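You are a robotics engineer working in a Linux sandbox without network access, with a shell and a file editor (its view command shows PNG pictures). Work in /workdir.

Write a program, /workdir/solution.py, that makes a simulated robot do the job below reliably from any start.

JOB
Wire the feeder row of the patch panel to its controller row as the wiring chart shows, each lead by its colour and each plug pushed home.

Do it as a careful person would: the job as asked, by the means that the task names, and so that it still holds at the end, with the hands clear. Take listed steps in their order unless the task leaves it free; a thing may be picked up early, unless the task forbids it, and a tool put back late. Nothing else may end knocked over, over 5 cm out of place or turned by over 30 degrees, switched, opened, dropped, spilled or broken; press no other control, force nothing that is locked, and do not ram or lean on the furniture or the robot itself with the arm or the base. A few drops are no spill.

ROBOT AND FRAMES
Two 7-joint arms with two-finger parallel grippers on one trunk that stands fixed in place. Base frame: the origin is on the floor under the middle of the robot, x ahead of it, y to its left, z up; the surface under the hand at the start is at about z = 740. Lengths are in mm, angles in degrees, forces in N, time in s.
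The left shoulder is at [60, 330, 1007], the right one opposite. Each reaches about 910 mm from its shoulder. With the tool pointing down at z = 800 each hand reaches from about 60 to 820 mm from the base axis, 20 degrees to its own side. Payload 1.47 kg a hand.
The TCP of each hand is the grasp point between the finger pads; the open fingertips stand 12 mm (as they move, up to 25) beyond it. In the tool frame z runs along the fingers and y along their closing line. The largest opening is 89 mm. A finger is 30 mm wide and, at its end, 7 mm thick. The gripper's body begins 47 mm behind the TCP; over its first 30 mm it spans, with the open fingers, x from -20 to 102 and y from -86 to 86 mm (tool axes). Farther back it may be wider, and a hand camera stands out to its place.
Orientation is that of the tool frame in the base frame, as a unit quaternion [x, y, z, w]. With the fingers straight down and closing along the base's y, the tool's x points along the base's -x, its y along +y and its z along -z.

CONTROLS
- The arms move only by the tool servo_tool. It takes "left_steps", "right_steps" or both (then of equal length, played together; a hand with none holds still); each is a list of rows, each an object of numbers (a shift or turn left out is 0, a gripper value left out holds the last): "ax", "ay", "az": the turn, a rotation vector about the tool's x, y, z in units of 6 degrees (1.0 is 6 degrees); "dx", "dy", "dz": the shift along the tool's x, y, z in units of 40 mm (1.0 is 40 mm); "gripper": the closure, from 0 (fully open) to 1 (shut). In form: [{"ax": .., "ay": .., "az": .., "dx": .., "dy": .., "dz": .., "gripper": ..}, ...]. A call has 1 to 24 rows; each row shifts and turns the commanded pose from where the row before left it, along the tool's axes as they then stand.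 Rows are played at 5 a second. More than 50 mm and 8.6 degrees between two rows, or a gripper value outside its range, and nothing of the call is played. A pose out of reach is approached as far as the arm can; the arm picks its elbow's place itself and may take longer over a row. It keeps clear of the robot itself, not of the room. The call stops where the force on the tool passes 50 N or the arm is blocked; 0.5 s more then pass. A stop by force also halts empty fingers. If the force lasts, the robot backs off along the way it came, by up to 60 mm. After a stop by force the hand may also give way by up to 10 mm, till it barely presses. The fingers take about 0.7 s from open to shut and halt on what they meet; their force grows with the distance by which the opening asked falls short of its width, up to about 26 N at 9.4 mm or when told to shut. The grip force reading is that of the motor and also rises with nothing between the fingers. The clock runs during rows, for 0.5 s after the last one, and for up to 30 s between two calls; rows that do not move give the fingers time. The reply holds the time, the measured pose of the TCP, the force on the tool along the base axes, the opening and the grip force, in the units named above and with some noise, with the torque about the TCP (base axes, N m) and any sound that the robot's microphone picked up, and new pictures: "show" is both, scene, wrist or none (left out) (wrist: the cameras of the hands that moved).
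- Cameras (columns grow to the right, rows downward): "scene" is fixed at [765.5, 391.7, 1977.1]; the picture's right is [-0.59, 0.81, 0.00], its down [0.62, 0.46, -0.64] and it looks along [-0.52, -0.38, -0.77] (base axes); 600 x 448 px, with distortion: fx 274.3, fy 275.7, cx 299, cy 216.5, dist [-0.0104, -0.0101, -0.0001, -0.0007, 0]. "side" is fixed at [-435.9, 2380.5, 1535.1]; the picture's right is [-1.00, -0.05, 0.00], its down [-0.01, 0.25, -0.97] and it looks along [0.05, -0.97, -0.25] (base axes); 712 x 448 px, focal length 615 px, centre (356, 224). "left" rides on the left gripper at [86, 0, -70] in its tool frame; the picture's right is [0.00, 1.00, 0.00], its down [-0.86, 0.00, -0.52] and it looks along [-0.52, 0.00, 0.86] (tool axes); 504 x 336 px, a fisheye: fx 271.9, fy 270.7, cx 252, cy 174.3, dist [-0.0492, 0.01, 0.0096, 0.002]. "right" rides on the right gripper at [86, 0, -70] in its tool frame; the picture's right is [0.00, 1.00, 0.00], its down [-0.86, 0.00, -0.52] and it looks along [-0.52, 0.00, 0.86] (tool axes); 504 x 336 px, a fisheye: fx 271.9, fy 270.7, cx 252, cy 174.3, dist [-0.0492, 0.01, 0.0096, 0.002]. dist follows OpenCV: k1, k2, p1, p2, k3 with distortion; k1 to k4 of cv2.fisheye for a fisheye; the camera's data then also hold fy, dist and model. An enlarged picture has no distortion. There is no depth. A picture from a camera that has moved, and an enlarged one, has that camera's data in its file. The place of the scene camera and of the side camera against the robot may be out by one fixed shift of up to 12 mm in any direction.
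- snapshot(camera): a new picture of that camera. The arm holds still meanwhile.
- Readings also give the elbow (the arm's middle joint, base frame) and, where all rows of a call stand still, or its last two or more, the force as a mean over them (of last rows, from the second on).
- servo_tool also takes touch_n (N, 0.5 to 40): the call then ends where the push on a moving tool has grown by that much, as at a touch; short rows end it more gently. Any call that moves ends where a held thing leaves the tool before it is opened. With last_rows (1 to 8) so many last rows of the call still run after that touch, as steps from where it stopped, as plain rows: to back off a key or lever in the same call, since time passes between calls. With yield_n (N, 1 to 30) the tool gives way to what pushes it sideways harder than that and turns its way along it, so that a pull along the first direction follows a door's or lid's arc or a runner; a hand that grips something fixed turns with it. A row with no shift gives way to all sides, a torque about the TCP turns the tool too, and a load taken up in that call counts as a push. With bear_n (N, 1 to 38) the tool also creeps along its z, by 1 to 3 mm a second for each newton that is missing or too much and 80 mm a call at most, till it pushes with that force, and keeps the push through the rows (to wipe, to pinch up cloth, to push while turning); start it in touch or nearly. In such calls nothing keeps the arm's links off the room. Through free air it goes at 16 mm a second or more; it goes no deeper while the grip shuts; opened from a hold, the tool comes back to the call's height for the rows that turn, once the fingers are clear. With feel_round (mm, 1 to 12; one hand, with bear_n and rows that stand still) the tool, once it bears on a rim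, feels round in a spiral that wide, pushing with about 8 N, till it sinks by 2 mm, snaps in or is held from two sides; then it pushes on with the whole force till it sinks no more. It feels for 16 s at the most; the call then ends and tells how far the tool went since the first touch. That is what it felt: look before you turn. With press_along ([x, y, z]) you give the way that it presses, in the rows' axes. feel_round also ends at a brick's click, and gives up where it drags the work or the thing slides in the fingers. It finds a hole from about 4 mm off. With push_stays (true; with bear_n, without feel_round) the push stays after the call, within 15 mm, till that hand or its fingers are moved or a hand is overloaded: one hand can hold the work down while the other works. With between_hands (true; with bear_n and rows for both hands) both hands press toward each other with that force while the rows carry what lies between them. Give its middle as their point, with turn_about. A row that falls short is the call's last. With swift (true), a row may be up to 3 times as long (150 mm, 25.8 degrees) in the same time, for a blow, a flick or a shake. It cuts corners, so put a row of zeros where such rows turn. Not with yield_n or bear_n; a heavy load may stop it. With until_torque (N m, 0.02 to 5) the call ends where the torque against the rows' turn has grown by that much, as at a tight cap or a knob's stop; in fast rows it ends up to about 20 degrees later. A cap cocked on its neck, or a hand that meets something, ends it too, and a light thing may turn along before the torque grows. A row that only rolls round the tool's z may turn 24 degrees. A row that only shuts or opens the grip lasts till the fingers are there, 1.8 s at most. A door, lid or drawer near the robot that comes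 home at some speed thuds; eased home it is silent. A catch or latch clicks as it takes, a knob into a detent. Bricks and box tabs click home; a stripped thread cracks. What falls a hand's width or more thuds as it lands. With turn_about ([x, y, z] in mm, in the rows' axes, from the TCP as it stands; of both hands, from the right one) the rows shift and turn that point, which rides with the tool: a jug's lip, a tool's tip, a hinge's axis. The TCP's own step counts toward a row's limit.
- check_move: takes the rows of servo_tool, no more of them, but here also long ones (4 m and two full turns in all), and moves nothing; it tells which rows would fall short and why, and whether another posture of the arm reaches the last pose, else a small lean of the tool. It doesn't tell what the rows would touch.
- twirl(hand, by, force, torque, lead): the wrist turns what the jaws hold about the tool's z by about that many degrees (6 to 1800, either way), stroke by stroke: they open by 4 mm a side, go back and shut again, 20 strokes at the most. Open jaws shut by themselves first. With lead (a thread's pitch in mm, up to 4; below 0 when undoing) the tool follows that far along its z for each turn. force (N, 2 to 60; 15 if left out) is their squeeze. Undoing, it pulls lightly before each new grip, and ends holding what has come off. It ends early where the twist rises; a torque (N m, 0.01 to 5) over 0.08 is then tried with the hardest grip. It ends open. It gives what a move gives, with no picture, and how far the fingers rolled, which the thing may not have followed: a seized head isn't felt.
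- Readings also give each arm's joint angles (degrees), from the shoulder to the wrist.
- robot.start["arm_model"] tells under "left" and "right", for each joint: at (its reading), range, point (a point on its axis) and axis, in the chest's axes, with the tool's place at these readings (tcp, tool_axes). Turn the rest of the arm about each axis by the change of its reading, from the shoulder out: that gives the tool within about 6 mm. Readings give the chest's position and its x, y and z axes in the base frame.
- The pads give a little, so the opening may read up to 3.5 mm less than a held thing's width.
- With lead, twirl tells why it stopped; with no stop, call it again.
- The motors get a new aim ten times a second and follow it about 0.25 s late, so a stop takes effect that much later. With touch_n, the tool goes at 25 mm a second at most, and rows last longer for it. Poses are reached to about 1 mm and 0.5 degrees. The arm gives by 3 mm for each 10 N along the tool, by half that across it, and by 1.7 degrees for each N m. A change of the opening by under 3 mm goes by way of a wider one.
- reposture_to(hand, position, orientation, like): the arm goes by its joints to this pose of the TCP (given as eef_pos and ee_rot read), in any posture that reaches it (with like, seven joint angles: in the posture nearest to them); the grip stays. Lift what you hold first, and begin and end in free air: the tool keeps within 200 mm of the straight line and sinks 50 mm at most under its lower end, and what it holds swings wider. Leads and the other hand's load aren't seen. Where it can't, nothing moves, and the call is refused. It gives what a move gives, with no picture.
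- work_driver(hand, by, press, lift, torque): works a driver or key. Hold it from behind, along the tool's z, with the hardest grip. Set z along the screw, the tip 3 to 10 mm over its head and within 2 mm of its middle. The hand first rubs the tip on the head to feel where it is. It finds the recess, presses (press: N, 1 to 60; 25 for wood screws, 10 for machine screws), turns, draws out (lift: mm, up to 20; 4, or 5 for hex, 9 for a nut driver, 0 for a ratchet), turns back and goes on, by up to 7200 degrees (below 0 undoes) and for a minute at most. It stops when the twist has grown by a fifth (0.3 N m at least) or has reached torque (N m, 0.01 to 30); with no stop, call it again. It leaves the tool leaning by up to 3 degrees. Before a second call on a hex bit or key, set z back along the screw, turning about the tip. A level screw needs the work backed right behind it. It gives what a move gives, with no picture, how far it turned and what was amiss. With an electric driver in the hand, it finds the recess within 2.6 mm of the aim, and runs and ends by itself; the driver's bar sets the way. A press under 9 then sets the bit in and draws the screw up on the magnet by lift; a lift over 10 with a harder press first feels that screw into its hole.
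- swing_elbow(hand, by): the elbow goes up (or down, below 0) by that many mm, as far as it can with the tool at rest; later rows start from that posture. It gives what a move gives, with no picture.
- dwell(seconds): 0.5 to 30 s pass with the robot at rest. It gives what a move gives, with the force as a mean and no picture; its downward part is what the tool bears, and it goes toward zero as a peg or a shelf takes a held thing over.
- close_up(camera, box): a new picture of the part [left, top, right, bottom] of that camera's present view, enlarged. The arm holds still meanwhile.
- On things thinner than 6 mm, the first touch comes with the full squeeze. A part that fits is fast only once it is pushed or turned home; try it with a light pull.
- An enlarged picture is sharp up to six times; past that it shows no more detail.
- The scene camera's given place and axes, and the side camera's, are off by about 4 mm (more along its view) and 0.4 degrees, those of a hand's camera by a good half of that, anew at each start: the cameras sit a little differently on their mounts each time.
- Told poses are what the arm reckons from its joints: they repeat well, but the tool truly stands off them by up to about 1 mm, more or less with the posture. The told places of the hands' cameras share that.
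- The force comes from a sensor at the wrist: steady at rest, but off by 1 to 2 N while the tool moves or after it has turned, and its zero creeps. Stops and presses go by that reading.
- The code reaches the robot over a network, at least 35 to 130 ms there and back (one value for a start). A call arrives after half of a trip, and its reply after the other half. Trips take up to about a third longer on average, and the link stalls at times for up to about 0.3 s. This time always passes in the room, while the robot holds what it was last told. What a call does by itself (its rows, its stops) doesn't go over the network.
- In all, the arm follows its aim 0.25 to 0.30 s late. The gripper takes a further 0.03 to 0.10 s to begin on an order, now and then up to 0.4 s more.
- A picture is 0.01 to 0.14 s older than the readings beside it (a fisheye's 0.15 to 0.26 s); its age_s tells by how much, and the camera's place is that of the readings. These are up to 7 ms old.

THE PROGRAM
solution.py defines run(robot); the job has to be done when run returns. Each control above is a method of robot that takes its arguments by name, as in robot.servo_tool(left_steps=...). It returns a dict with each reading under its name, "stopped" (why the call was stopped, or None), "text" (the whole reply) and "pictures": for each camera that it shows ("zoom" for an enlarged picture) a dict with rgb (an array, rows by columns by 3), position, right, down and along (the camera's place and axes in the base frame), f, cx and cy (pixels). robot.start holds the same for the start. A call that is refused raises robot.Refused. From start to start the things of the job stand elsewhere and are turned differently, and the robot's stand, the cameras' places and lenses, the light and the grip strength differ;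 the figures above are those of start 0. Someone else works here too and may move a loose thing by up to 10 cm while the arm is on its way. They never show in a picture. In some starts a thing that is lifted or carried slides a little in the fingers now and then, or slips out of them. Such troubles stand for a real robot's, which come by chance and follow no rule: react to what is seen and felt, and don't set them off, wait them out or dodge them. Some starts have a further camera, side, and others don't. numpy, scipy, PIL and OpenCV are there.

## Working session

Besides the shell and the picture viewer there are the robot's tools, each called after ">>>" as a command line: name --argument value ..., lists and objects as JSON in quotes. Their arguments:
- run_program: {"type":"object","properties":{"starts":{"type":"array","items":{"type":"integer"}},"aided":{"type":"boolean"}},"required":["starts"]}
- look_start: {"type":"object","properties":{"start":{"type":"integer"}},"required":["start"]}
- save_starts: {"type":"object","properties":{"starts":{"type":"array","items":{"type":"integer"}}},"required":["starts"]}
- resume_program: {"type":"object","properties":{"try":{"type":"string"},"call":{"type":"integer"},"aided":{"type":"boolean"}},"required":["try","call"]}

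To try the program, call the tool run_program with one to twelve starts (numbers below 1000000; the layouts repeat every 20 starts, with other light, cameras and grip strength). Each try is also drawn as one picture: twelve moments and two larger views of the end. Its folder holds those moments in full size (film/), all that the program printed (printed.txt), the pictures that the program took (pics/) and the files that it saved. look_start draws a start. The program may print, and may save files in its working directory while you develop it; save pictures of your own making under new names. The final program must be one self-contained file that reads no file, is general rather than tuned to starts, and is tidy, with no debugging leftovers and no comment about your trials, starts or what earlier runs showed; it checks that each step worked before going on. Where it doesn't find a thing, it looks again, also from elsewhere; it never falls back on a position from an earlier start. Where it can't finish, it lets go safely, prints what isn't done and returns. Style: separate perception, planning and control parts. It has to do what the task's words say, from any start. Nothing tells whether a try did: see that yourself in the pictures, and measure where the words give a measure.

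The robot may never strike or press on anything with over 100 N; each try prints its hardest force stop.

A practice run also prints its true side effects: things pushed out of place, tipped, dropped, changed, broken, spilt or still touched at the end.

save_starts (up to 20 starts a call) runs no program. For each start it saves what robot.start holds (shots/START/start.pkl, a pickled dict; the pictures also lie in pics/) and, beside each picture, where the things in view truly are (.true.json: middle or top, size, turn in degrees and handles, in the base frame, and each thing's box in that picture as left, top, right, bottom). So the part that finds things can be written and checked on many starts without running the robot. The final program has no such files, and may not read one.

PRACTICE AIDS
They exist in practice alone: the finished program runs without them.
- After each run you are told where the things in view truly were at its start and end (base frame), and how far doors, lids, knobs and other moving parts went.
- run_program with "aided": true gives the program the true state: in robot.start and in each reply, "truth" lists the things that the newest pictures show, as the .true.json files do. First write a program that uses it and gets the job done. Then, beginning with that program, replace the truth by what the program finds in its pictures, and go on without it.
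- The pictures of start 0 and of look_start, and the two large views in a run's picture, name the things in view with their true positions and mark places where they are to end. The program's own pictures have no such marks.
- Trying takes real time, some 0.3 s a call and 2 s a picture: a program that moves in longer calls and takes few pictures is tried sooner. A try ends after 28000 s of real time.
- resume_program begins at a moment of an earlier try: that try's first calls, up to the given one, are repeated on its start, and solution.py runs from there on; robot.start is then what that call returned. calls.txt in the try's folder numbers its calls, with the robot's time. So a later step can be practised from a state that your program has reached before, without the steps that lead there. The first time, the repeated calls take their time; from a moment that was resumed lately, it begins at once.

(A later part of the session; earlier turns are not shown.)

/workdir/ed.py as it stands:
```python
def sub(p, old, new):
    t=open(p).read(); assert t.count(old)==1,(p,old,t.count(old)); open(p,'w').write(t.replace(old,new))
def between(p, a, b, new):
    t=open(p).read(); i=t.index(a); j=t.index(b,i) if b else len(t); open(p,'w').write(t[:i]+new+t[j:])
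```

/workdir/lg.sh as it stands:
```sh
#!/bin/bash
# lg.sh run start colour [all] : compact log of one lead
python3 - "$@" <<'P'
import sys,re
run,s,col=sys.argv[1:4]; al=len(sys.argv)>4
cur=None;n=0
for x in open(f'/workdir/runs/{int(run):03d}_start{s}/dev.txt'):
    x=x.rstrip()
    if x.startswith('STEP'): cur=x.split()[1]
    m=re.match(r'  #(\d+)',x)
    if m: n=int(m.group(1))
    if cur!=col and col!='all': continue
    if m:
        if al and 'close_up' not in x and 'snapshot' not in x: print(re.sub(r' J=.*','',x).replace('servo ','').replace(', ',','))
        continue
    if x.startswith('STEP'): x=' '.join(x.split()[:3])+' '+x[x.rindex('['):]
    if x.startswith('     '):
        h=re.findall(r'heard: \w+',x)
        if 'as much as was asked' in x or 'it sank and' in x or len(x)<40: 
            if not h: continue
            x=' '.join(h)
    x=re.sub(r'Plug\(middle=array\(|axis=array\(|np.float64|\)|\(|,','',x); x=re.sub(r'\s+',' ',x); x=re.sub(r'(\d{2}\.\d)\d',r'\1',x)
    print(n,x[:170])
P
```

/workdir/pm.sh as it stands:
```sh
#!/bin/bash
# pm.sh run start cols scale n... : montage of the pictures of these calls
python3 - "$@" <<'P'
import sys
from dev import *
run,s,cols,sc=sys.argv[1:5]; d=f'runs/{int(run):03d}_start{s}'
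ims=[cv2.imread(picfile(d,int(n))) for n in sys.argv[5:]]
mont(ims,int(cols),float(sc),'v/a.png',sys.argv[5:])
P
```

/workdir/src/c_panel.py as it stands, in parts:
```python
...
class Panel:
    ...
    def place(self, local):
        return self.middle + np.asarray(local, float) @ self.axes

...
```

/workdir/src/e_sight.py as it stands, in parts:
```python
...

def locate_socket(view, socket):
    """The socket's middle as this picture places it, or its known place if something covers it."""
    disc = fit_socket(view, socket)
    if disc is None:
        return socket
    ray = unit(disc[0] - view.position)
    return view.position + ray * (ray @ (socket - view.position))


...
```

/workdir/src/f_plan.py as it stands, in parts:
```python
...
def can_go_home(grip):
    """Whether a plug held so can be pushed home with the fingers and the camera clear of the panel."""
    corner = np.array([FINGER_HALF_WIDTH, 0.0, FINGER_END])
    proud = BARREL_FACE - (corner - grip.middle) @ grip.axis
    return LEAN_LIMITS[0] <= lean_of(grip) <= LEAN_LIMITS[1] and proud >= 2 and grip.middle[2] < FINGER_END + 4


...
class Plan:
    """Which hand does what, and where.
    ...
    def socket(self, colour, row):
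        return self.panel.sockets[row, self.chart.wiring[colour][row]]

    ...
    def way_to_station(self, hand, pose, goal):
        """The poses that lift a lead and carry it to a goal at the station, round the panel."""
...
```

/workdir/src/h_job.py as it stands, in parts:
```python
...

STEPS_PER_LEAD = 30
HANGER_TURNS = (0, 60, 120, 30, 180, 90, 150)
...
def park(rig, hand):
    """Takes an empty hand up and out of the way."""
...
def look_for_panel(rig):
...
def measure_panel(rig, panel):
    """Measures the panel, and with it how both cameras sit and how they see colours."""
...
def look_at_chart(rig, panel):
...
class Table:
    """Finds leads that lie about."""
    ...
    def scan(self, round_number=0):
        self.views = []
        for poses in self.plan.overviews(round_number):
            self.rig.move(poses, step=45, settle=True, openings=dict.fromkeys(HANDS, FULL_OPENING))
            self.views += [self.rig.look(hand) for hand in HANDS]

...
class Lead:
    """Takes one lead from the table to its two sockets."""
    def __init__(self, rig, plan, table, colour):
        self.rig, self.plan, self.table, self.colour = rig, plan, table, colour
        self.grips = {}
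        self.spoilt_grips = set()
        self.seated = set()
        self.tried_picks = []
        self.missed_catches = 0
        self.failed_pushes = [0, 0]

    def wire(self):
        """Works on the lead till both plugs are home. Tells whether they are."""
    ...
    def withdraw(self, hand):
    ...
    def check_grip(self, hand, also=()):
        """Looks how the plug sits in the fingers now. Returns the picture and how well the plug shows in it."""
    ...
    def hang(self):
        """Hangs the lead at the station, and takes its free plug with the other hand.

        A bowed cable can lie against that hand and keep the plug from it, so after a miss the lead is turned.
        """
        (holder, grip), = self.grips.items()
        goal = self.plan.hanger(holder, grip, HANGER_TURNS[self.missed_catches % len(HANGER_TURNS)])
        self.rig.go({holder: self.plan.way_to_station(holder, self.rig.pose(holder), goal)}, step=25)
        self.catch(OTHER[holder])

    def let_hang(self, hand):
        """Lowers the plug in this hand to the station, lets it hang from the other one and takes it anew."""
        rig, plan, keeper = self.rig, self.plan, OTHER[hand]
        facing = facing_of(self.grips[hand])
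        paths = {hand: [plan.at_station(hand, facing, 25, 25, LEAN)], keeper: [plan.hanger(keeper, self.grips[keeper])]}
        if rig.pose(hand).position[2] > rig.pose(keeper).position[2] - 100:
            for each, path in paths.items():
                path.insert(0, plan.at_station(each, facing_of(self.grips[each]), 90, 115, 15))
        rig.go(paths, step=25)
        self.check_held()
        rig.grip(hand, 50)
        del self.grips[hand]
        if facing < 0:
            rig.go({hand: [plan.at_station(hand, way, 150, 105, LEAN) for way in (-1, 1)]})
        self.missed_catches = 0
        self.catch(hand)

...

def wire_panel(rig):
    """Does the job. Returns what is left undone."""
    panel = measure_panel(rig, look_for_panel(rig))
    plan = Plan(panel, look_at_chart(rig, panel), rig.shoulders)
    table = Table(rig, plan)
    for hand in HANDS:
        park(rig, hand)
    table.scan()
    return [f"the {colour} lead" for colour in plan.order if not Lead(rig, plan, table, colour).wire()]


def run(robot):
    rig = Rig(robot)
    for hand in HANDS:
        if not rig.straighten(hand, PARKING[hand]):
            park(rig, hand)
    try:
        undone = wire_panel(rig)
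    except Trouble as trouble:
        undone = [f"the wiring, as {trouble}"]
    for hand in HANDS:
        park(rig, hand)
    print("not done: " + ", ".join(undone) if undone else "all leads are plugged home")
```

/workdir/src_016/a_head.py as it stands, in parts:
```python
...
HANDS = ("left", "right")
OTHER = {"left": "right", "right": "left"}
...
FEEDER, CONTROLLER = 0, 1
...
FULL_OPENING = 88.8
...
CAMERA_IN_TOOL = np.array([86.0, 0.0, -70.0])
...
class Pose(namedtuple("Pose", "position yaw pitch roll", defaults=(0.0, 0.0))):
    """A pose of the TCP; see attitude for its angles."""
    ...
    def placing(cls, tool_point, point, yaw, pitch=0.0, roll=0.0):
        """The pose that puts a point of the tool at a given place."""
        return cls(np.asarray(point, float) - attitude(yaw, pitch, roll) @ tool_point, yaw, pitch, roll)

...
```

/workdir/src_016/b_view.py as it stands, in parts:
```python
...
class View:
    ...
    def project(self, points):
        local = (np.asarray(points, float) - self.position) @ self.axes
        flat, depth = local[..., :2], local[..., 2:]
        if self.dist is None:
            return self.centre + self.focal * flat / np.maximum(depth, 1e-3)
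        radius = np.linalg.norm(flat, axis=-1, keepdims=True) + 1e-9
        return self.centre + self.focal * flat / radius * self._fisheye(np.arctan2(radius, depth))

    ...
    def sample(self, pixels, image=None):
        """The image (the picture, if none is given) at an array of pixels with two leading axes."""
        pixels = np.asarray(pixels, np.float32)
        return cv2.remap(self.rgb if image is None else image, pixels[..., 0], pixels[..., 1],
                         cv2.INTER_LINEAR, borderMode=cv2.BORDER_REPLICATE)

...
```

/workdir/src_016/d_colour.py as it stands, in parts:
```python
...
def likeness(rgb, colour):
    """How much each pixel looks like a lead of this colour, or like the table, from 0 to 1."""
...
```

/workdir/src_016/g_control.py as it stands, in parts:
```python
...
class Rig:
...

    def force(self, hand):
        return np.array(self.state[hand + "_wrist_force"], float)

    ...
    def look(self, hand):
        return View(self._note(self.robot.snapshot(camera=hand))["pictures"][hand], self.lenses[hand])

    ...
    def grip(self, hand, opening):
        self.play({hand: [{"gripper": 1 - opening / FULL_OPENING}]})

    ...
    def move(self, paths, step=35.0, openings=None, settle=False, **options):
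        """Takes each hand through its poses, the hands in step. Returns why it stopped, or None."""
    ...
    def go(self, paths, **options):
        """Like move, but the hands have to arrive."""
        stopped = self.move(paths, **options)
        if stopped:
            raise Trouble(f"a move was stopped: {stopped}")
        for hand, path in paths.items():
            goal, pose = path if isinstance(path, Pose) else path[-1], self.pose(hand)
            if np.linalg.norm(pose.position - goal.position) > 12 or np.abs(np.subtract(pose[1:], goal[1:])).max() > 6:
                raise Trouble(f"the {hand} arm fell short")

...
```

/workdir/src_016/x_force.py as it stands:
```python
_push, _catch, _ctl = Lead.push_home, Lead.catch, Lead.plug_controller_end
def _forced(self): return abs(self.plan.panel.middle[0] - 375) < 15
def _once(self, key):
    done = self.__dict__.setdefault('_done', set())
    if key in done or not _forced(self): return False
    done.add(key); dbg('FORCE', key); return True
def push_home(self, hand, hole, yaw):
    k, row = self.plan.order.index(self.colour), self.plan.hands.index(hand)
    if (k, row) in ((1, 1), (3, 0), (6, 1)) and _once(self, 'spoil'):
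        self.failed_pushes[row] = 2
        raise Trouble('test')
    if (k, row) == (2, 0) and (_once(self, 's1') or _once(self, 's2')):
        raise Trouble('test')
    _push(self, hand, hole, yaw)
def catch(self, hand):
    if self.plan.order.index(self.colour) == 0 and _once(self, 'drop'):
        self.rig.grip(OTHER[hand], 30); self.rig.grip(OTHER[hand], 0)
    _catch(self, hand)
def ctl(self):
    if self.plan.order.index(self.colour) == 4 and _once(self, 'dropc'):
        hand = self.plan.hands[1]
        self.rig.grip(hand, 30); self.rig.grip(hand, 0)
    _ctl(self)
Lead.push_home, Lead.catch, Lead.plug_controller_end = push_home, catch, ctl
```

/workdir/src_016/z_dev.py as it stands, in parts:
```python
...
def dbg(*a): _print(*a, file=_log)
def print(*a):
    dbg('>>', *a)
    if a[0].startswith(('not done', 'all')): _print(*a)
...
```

View /workdir/v/a.png

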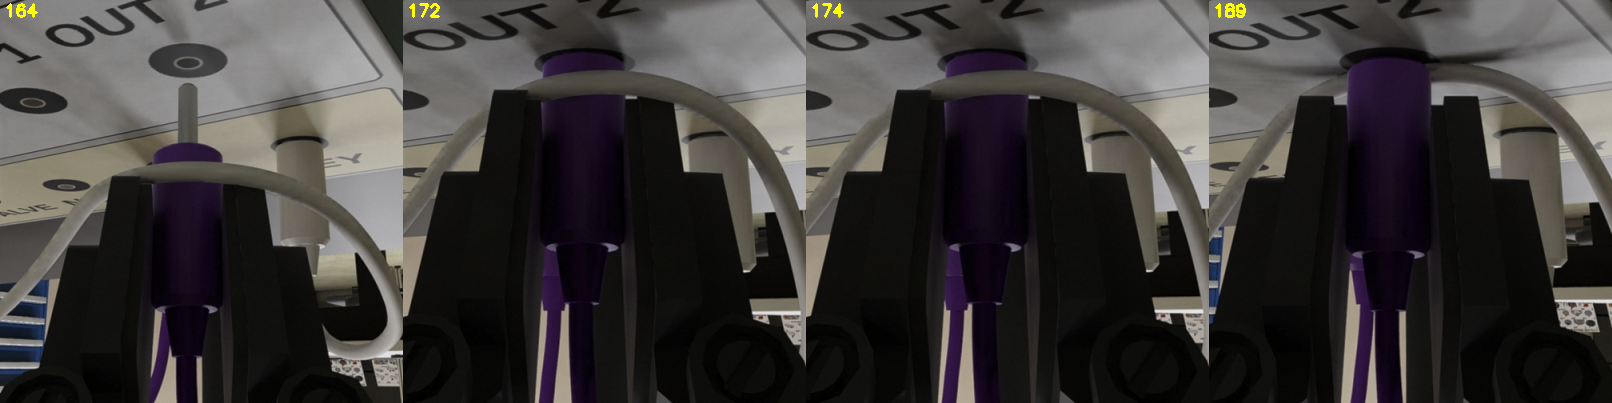

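```bash
cd /workdir && cat > t_catch.py <<'P'
import sys,re,glob,numpy as np
from collections import Counter
def nums(x): return [float(v) for v in re.findall(r'-?\d+\.?\d*(?:e-?\d+)?',x)]
S=[];tr=Counter()
for run in sys.argv[1:]:
  for d in sorted(glob.glob(f'runs/{int(run):03d}_start*')):
    fresh=False; n=0; steps=Counter()
    for x in open(d+'/dev.txt'):
        m=re.match(r'  #(\d+)',x)
        if m: n=int(m.group(1)); continue
        if x.startswith('STEP'): col=x.split()[1]; steps[col]+=1
        if x.startswith('  near'): fresh=True
        if x.startswith('>>') and 'lead:' in x: fresh=False; tr[re.sub(r'\d+','N',x.split(':')[1].strip())[:60]]+=1
        if x.startswith('held') and fresh:
            fresh=False; v=nums(x); S.append((v[-1],v[0],v[2],v[3]))
            if v[-1]<0.6: print(d[5:],n,col,x.strip())
    print(d[5:],{c:k for c,k in steps.items() if k>5})
S=np.array(S); print(len(S),np.percentile(S,[1,5,25,50,75,95,99],axis=0).round(2)); print(tr)
P
python3 t_catch.py 15 16
```

```text
015_start20 {}
015_start21 {'red': 6}
015_start22 {}
015_start23 {'green': 6}
015_start24 {}
015_start25 280 orange held left [-0.34  1.88 17.2 ] 32.4 tip [15.72  1.85 42.53] 0.57
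015_start25 {'red': 6, 'orange': 8}
015_start26 {}
015_start27 {'yellow': 6}
015_start28 212 green held left [ 1.58  1.86 20.01] 32.5 tip [17.71  1.55 45.3 ] 0.56
015_start28 475 white held left [ 2.55  1.48 18.77] 33.4 tip [19.06  1.06 43.81] 0.49
015_start28 {'green': 6, 'white': 24}
015_start29 {'blue': 6, 'green': 24}
015_start30 {'green': 6}
015_start35 {'green': 6}
016_start31 {}
016_start32 {'orange': 6}
016_start33 {'white': 13, 'purple': 10, 'yellow': 7, 'orange': 8, 'green': 10, 'blue': 10}
016_start34 518 yellow held left [ 0.84 -0.78 16.26] 36.1 tip [18.5  -0.76 40.51] 0.44
016_start34 {'blue': 7, 'red': 10, 'green': 8, 'orange': 7, 'yellow': 13, 'white': 11}
016_start36 {'white': 30, 'purple': 10, 'yellow': 7, 'orange': 10, 'green': 9, 'blue': 10}
016_start37 {}
016_start38 {'blue': 9, 'red': 10, 'green': 7, 'orange': 7, 'yellow': 10, 'white': 11}
016_start39 53 white held left [ 3.75  1.72 22.27] 36.6 tip [21.62  1.25 46.35] 0.58
016_start39 {'purple': 6, 'green': 6, 'red': 7}
016_start43 834 white held right [-0.96 -0.18 27.34] 37.5 tip [17.31 -0.03 51.14] 0.57
016_start43 {'blue': 30, 'red': 10, 'green': 7, 'orange': 7, 'yellow': 9, 'white': 11}
016_start45 {'orange': 7, 'purple': 15}
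016_start48 202 green held right [ 1.11  0.57 29.46] 37.9 tip [19.53  0.26 53.13] 0.54
016_start48 274 green held right [-8.25 -0.01 17.63] 36.3 tip [ 9.53 -0.03 41.8 ] 0.41
016_start48 {'green': 15}
016_start49 {'green': 6}
365 [[ 0.55 -3.88 18.68 32.46]
 [ 0.72  0.89 21.31 34.3 ]
 [ 0.85  3.44 22.18 35.7 ]
 [ 0.9   3.95 22.68 36.5 ]
 [ 0.94  4.39 23.3  37.  ]
 [ 0.97  5.02 25.21 37.9 ]
 [ 0.99  5.67 28.33 39.  ]]
Counter({'its plug is no longer where it was seen': 56, 'its free plug was not seen hanging': 36, 'a plug would not go home': 32, 'test': 25, 'the left fingers closed to N mm, not on a plug': 8, 'the plug slipped from the left hand': 6, 'its free plug hangs at a bad slant': 5, "something lies in the fingers' way": 4, 'the right fingers closed to N mm, not on a plug': 4, 'the plug slipped from the right hand': 4, 'a pin did not find its hole': 2, 'a move was stopped': 1})
```

```bash
cd /workdir && for s in 33 34 36 38 43; do ./lg.sh 16 $s all | grep -B14 "not seen hanging" | grep "STEP\|>>\|held" | cut -c1-110 | sed "s/^/$s: /"; done | head -60
```

```text
33: 106 held right [-1.71 -0.1 29.6] 36.8 tip [16.2 -0.13 53.7] 0.87
33: 106 STEP white {0} ['right']
33: 113 held left [ 2.64 -0.5 23.2] 36.2 tip [20.3 -0.18 47.4] 0.91
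33: 113 STEP white set ['right']
33: 136 >> white lead: its free plug was not seen hanging
33: 138 STEP white set []
33: 160 >> white lead: its free plug was not seen hanging
33: 263 >> purple lead: test
33: 263 STEP purple {0} ['right']
33: 270 held left [ 3.14 -0.59 22.8] 36.7 tip [21.0 -0.43 46.9 ] 0.84
33: 270 STEP purple set ['right']
33: 293 >> purple lead: its free plug was not seen hanging
33: 457 held left [ 5.03 -0.38 23.3 ] 38.1 tip [23.5 -0.41 46.9] 0.96
33: 460 held left [ 4.98 -0.87 23.1] 38.4 tip [23.6 -0.9 46.6] 0.96
33: 460 >> orange lead: test
33: 460 STEP orange set ['left']
33: 483 >> orange lead: its free plug was not seen hanging
33: 767 >> blue lead: test
33: 767 STEP blue {0} ['right']
33: 774 held left [ 3.09 -0.62 22.8] 36.8 tip [21.0 -0.23 46.8] 0.76
33: 774 STEP blue set ['right']
33: 797 >> blue lead: its free plug was not seen hanging
34: 183 >> red lead: test
34: 183 STEP red {0} ['left']
34: 190 held right [ 3.25 0.14 22.3 ] 37.0 tip [21.2 0.31 46.2] 0.94
34: 190 STEP red set ['left']
34: 213 >> red lead: its free plug was not seen hanging
34: 719 held right [ 4.05 -0. 22.7] 36.1 tip [21.7 -0.18 46.9] 0.85
34: 719 STEP white set ['left']
34: 745 >> white lead: its free plug was not seen hanging
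34: 747 STEP white set []
34: 773 >> white lead: its free plug was not seen hanging
36: 435 >> purple lead: test
36: 435 STEP purple {0} ['right']
36: 442 held left [ 1.09 1.67 24.6] 38.2 tip [19.6 1.14 48.2] 0.81
36: 442 STEP purple set ['right']
36: 465 >> purple lead: its free plug was not seen hanging
36: 637 held left [-1.45 2.07 28.4] 33.4 tip [15.0 2.47 53.5] 0.86
36: 637 STEP orange set []
36: 639 held left [-2.64 1.53 29.3] 33.0 tip [13.6 1.99 54.5] 0.89
36: 639 STEP orange set ['left']
36: 662 >> orange lead: its free plug was not seen hanging
38: 213 >> red lead: test
38: 213 STEP red {0} ['left']
38: 220 held right [ 3.08 1.19 23.4 ] 37.1 tip [21.1 1.34 47.3] 0.96
38: 220 STEP red set ['left']
38: 243 >> red lead: its free plug was not seen hanging
38: 703 STEP white {0} ['left']
38: 710 held right [ 3.8 1.33 22.9] 35.6 tip [21.2 1.2 47.3] 0.93
38: 710 STEP white set ['left']
38: 734 >> white lead: its free plug was not seen hanging
```

```bash
cd /workdir && grep -E "#(27[0-9]|28[0-9]|29[0-9]|30[0-2]) " runs/016_start33/dev.txt | cut -c1-110 | grep -v dwell; ./pm.sh 16 33 3 1.0 274 281 288 298 2>&1 | tail -1
```

```text
  #270 close_up left [180, 153, 318, 290]
  #271 t=445.2 servo L n=18  p=[530.6, 55.2, 1057.1] F=[-0.7, -0.9, 0.6] op=13.9 J=[20, 14, 13, 86, -3, 81, 12
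  #271 t=445.2 servo R n=18  p=[530.7, -25.1, 851.1] F=[0.0, 0.3, -0.1] op=13.9 J=[9, 20, 17, 119, 48, 36, 76]
  #272 t=446.4 servo R n=1  p=[530.3, -25.0, 851.1] F=[-0.2, 0.3, 0.2] op=49.5 J=[9, 20, 17, 119, 48, 36, 76]
  #273 t=448.2 servo R n=6  p=[530.4, -70.7, 963.7] F=[0.0, 0.1, -0.1] op=88.4 J=[5, 7, 13, 117, 41, 53, 83]
  #274 snapshot right 
  #276 snapshot right 
  #278 snapshot right 
  #280 t=458.0 servo R n=4  p=[530.0, -68.8, 1018.9] F=[-0.1, 0.2, -0.1] op=88.4 J=[5, 4, 13, 112, 38, 60, 89]
  #281 snapshot right 
  #283 snapshot right 
  #285 snapshot right 
  #287 t=467.7 servo R n=4  p=[559.7, -109.1, 973.5] F=[-0.2, 0.2, -0.1] op=88.4 J=[2, 9, 11, 111, 39, 58, 82]
  #288 snapshot right 
  #290 snapshot right 
  #292 snapshot right 
  #294 t=479.7 servo R n=15  p=[379.2, -340.4, 1049.4] F=[-0.3, -0.1, -0.4] op=88.4 J=[-1, -32, -1, 132, 0, 79
  #295 t=480.5 repos R n=0  p=[379.5, -340.2, 1049.8] F=[-0.1, -0.2, -0.4] op=88.4 J=[-1, -31, -1, 132, 0, 79,
  #296 t=483.3 servo L n=11  p=[577.0, 27.3, 1058.4] F=[0.2, -1.8, 2.0] op=13.9 J=[16, 28, 22, 66, -10, 88, 65
  #297 t=487.3 servo R n=17  p=[528.8, -68.7, 962.9] F=[-0.1, 0.1, -0.1] op=88.4 J=[4, 7, 14, 117, 41, 53, 84]
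  #298 snapshot right 
  #299 close_up right [202, 72, 286, 156]
  #301 close_up right [203, 73, 287, 157]
  #302 t=490.9 servo R n=7  p=[523.8, -44.9, 849.1] F=[-0.2, 0.1, -0.1] op=43.6 J=[4, 16, 22, 129, 84, 26, 30]
```

View /workdir/v/a.png

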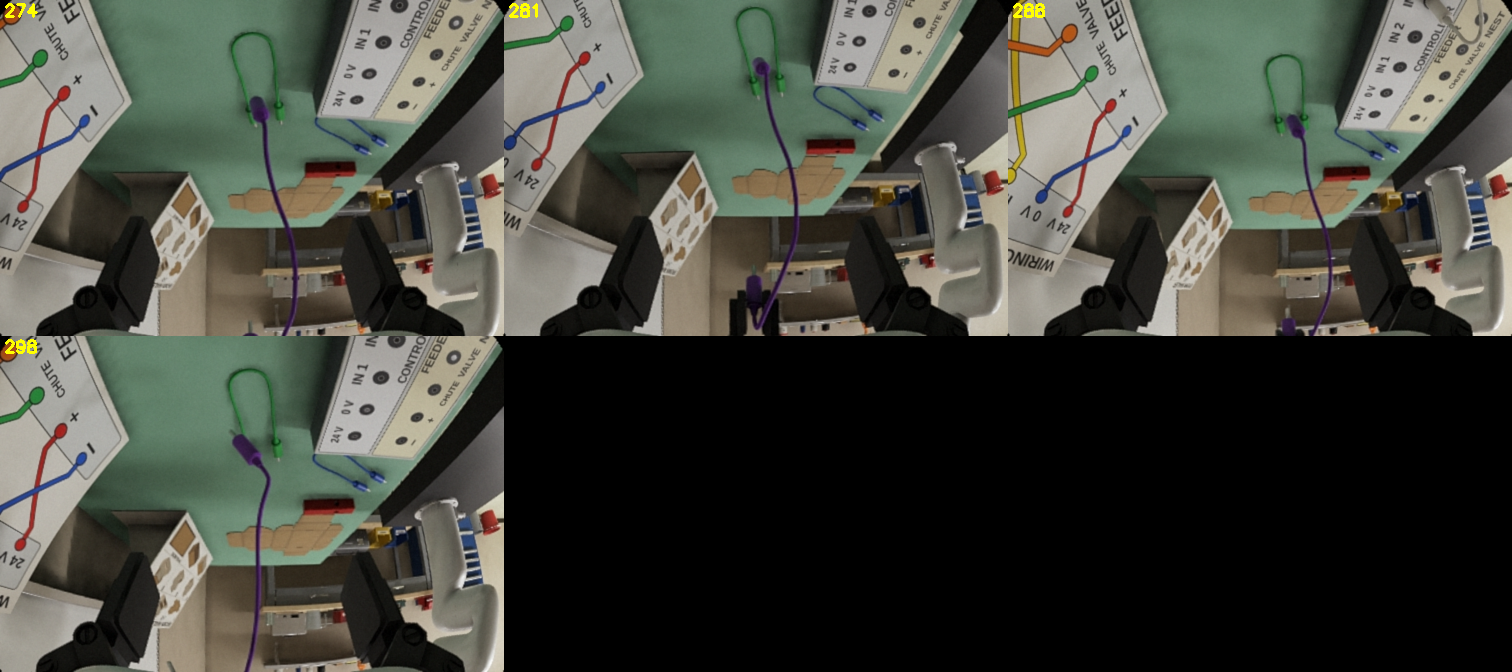

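```bash
cd /workdir && python3 - <<'P'
from ed import *
sub('src/g_control.py','''    def force(self, hand):''','''    def is_at(self, hand, goal):
        pose = self.pose(hand)
        return np.linalg.norm(pose.position - goal.position) < 12 and np.abs(np.subtract(pose[1:], goal[1:])).max() < 6

    def force(self, hand):''')
sub('src/g_control.py','''            goal, pose = path if isinstance(path, Pose) else path[-1], self.pose(hand)
            if np.linalg.norm(pose.position - goal.position) > 12 or np.abs(np.subtract(pose[1:], goal[1:])).max() > 6:
''','''            if not self.is_at(hand, path if isinstance(path, Pose) else path[-1]):
''')
sub('src/h_job.py','''        self.rig.go({holder: self.plan.way_to_station(holder, self.rig.pose(holder), goal)}, step=25)
''','''        if not self.rig.is_at(holder, goal):
            self.rig.go({holder: self.plan.way_to_station(holder, self.rig.pose(holder), goal)}, step=25)
''')
sub('src/h_job.py','''"""Lowers the plug in this hand to the station, lets it hang from the other one and takes it anew."""''','''"""Lowers the plug in this hand to the station and lets it hang from the other one, to be taken anew."""''')
sub('src/h_job.py','''        self.missed_catches = 0
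        self.catch(hand)
''','''        if self.missed_catches:
            self.withdraw(hand)
''')
sub('src/h_job.py','''        self.missed_catches = 0
        self.check_grip(hand)
''','''        if self.check_grip(hand)[1] < 0.5:
            self.spoilt_grips.add(hand)
        elif can_go_home(self.grips[hand]):
            self.missed_catches = 0
''')
sub('src/h_job.py','STEPS_PER_LEAD = 30','STEPS_PER_LEAD = 40')
sub('src/e_sight.py','''def locate_socket(''','''def missing_plugs(view, panel, chart):
    """The colour and the row of each plug that the picture does not show in its socket."""
    foot = np.moveaxis(np.mgrid[-3:4, -3:4, 2:7], 0, -1).reshape(1, -1, 3)
    dbg('final', {(colour, row): round(float(likeness(view.sample(view.project(panel.sockets[row, column] + foot)), colour).mean()), 2) for colour, columns in chart.wiring.items() for row, column in enumerate(columns)})
    return {(colour, row) for colour, columns in chart.wiring.items() for row, column in enumerate(columns)
            if likeness(view.sample(view.project(panel.sockets[row, column] + foot)), colour).mean() < 0.4}


def locate_socket(''')
between('src/h_job.py','def wire_panel(','def run(','''def check_wiring(rig, plan):
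    """The colours of the leads that are not seen in both their sockets, from whichever side."""
    missing = {(colour, row) for colour in plan.order for row in (FEEDER, CONTROLLER)}
    for hand, ahead, aside in (("left", 90, 60), ("right", 90, -60), ("right", 20, 0), ("left", 150, 0)):
        if missing:
            park(rig, OTHER[hand])
            pose = Pose.placing(CAMERA_IN_TOOL, plan.panel.place((ahead, aside, 330)), 0, 10)
            rig.move({hand: pose}, step=45, settle=True, openings={hand: FULL_OPENING})
            missing &= missing_plugs(rig.look(hand), plan.panel, plan.chart)
    return {colour for colour, _ in missing}


def wire_panel(rig):
    """Does the job. Returns what is left undone."""
    panel = measure_panel(rig, look_for_panel(rig))
    plan = Plan(panel, look_at_chart(rig, panel), rig.shoulders)
    table = Table(rig, plan)
    for hand in HANDS:
        park(rig, hand)
    table.scan()
    failed = {colour for colour in plan.order if not Lead(rig, plan, table, colour).wire()}
    return [f"the {colour} lead" for colour in sorted(failed | check_wiring(rig, plan))]


''')
open('src/x_force.py','w').write('''_catch = Lead.catch
def _forced(self): return abs(self.plan.panel.middle[0] - 375) < 15
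def _once(self, key):
    done = self.__dict__.setdefault('_done', set())
    if key in done or not _forced(self): return False
    done.add(key); dbg('FORCE', key); return True
def catch(self, hand):
    if self.plan.order.index(self.colour) in (0, 2, 4, 6) and _once(self, 'drop'):
        self.rig.grip(OTHER[hand], 30); self.rig.grip(OTHER[hand], 0)
    _catch(self, hand)
Lead.catch = catch
''')
P
./mk.sh src/x_force.py
```

```text
1558 solution.py
```

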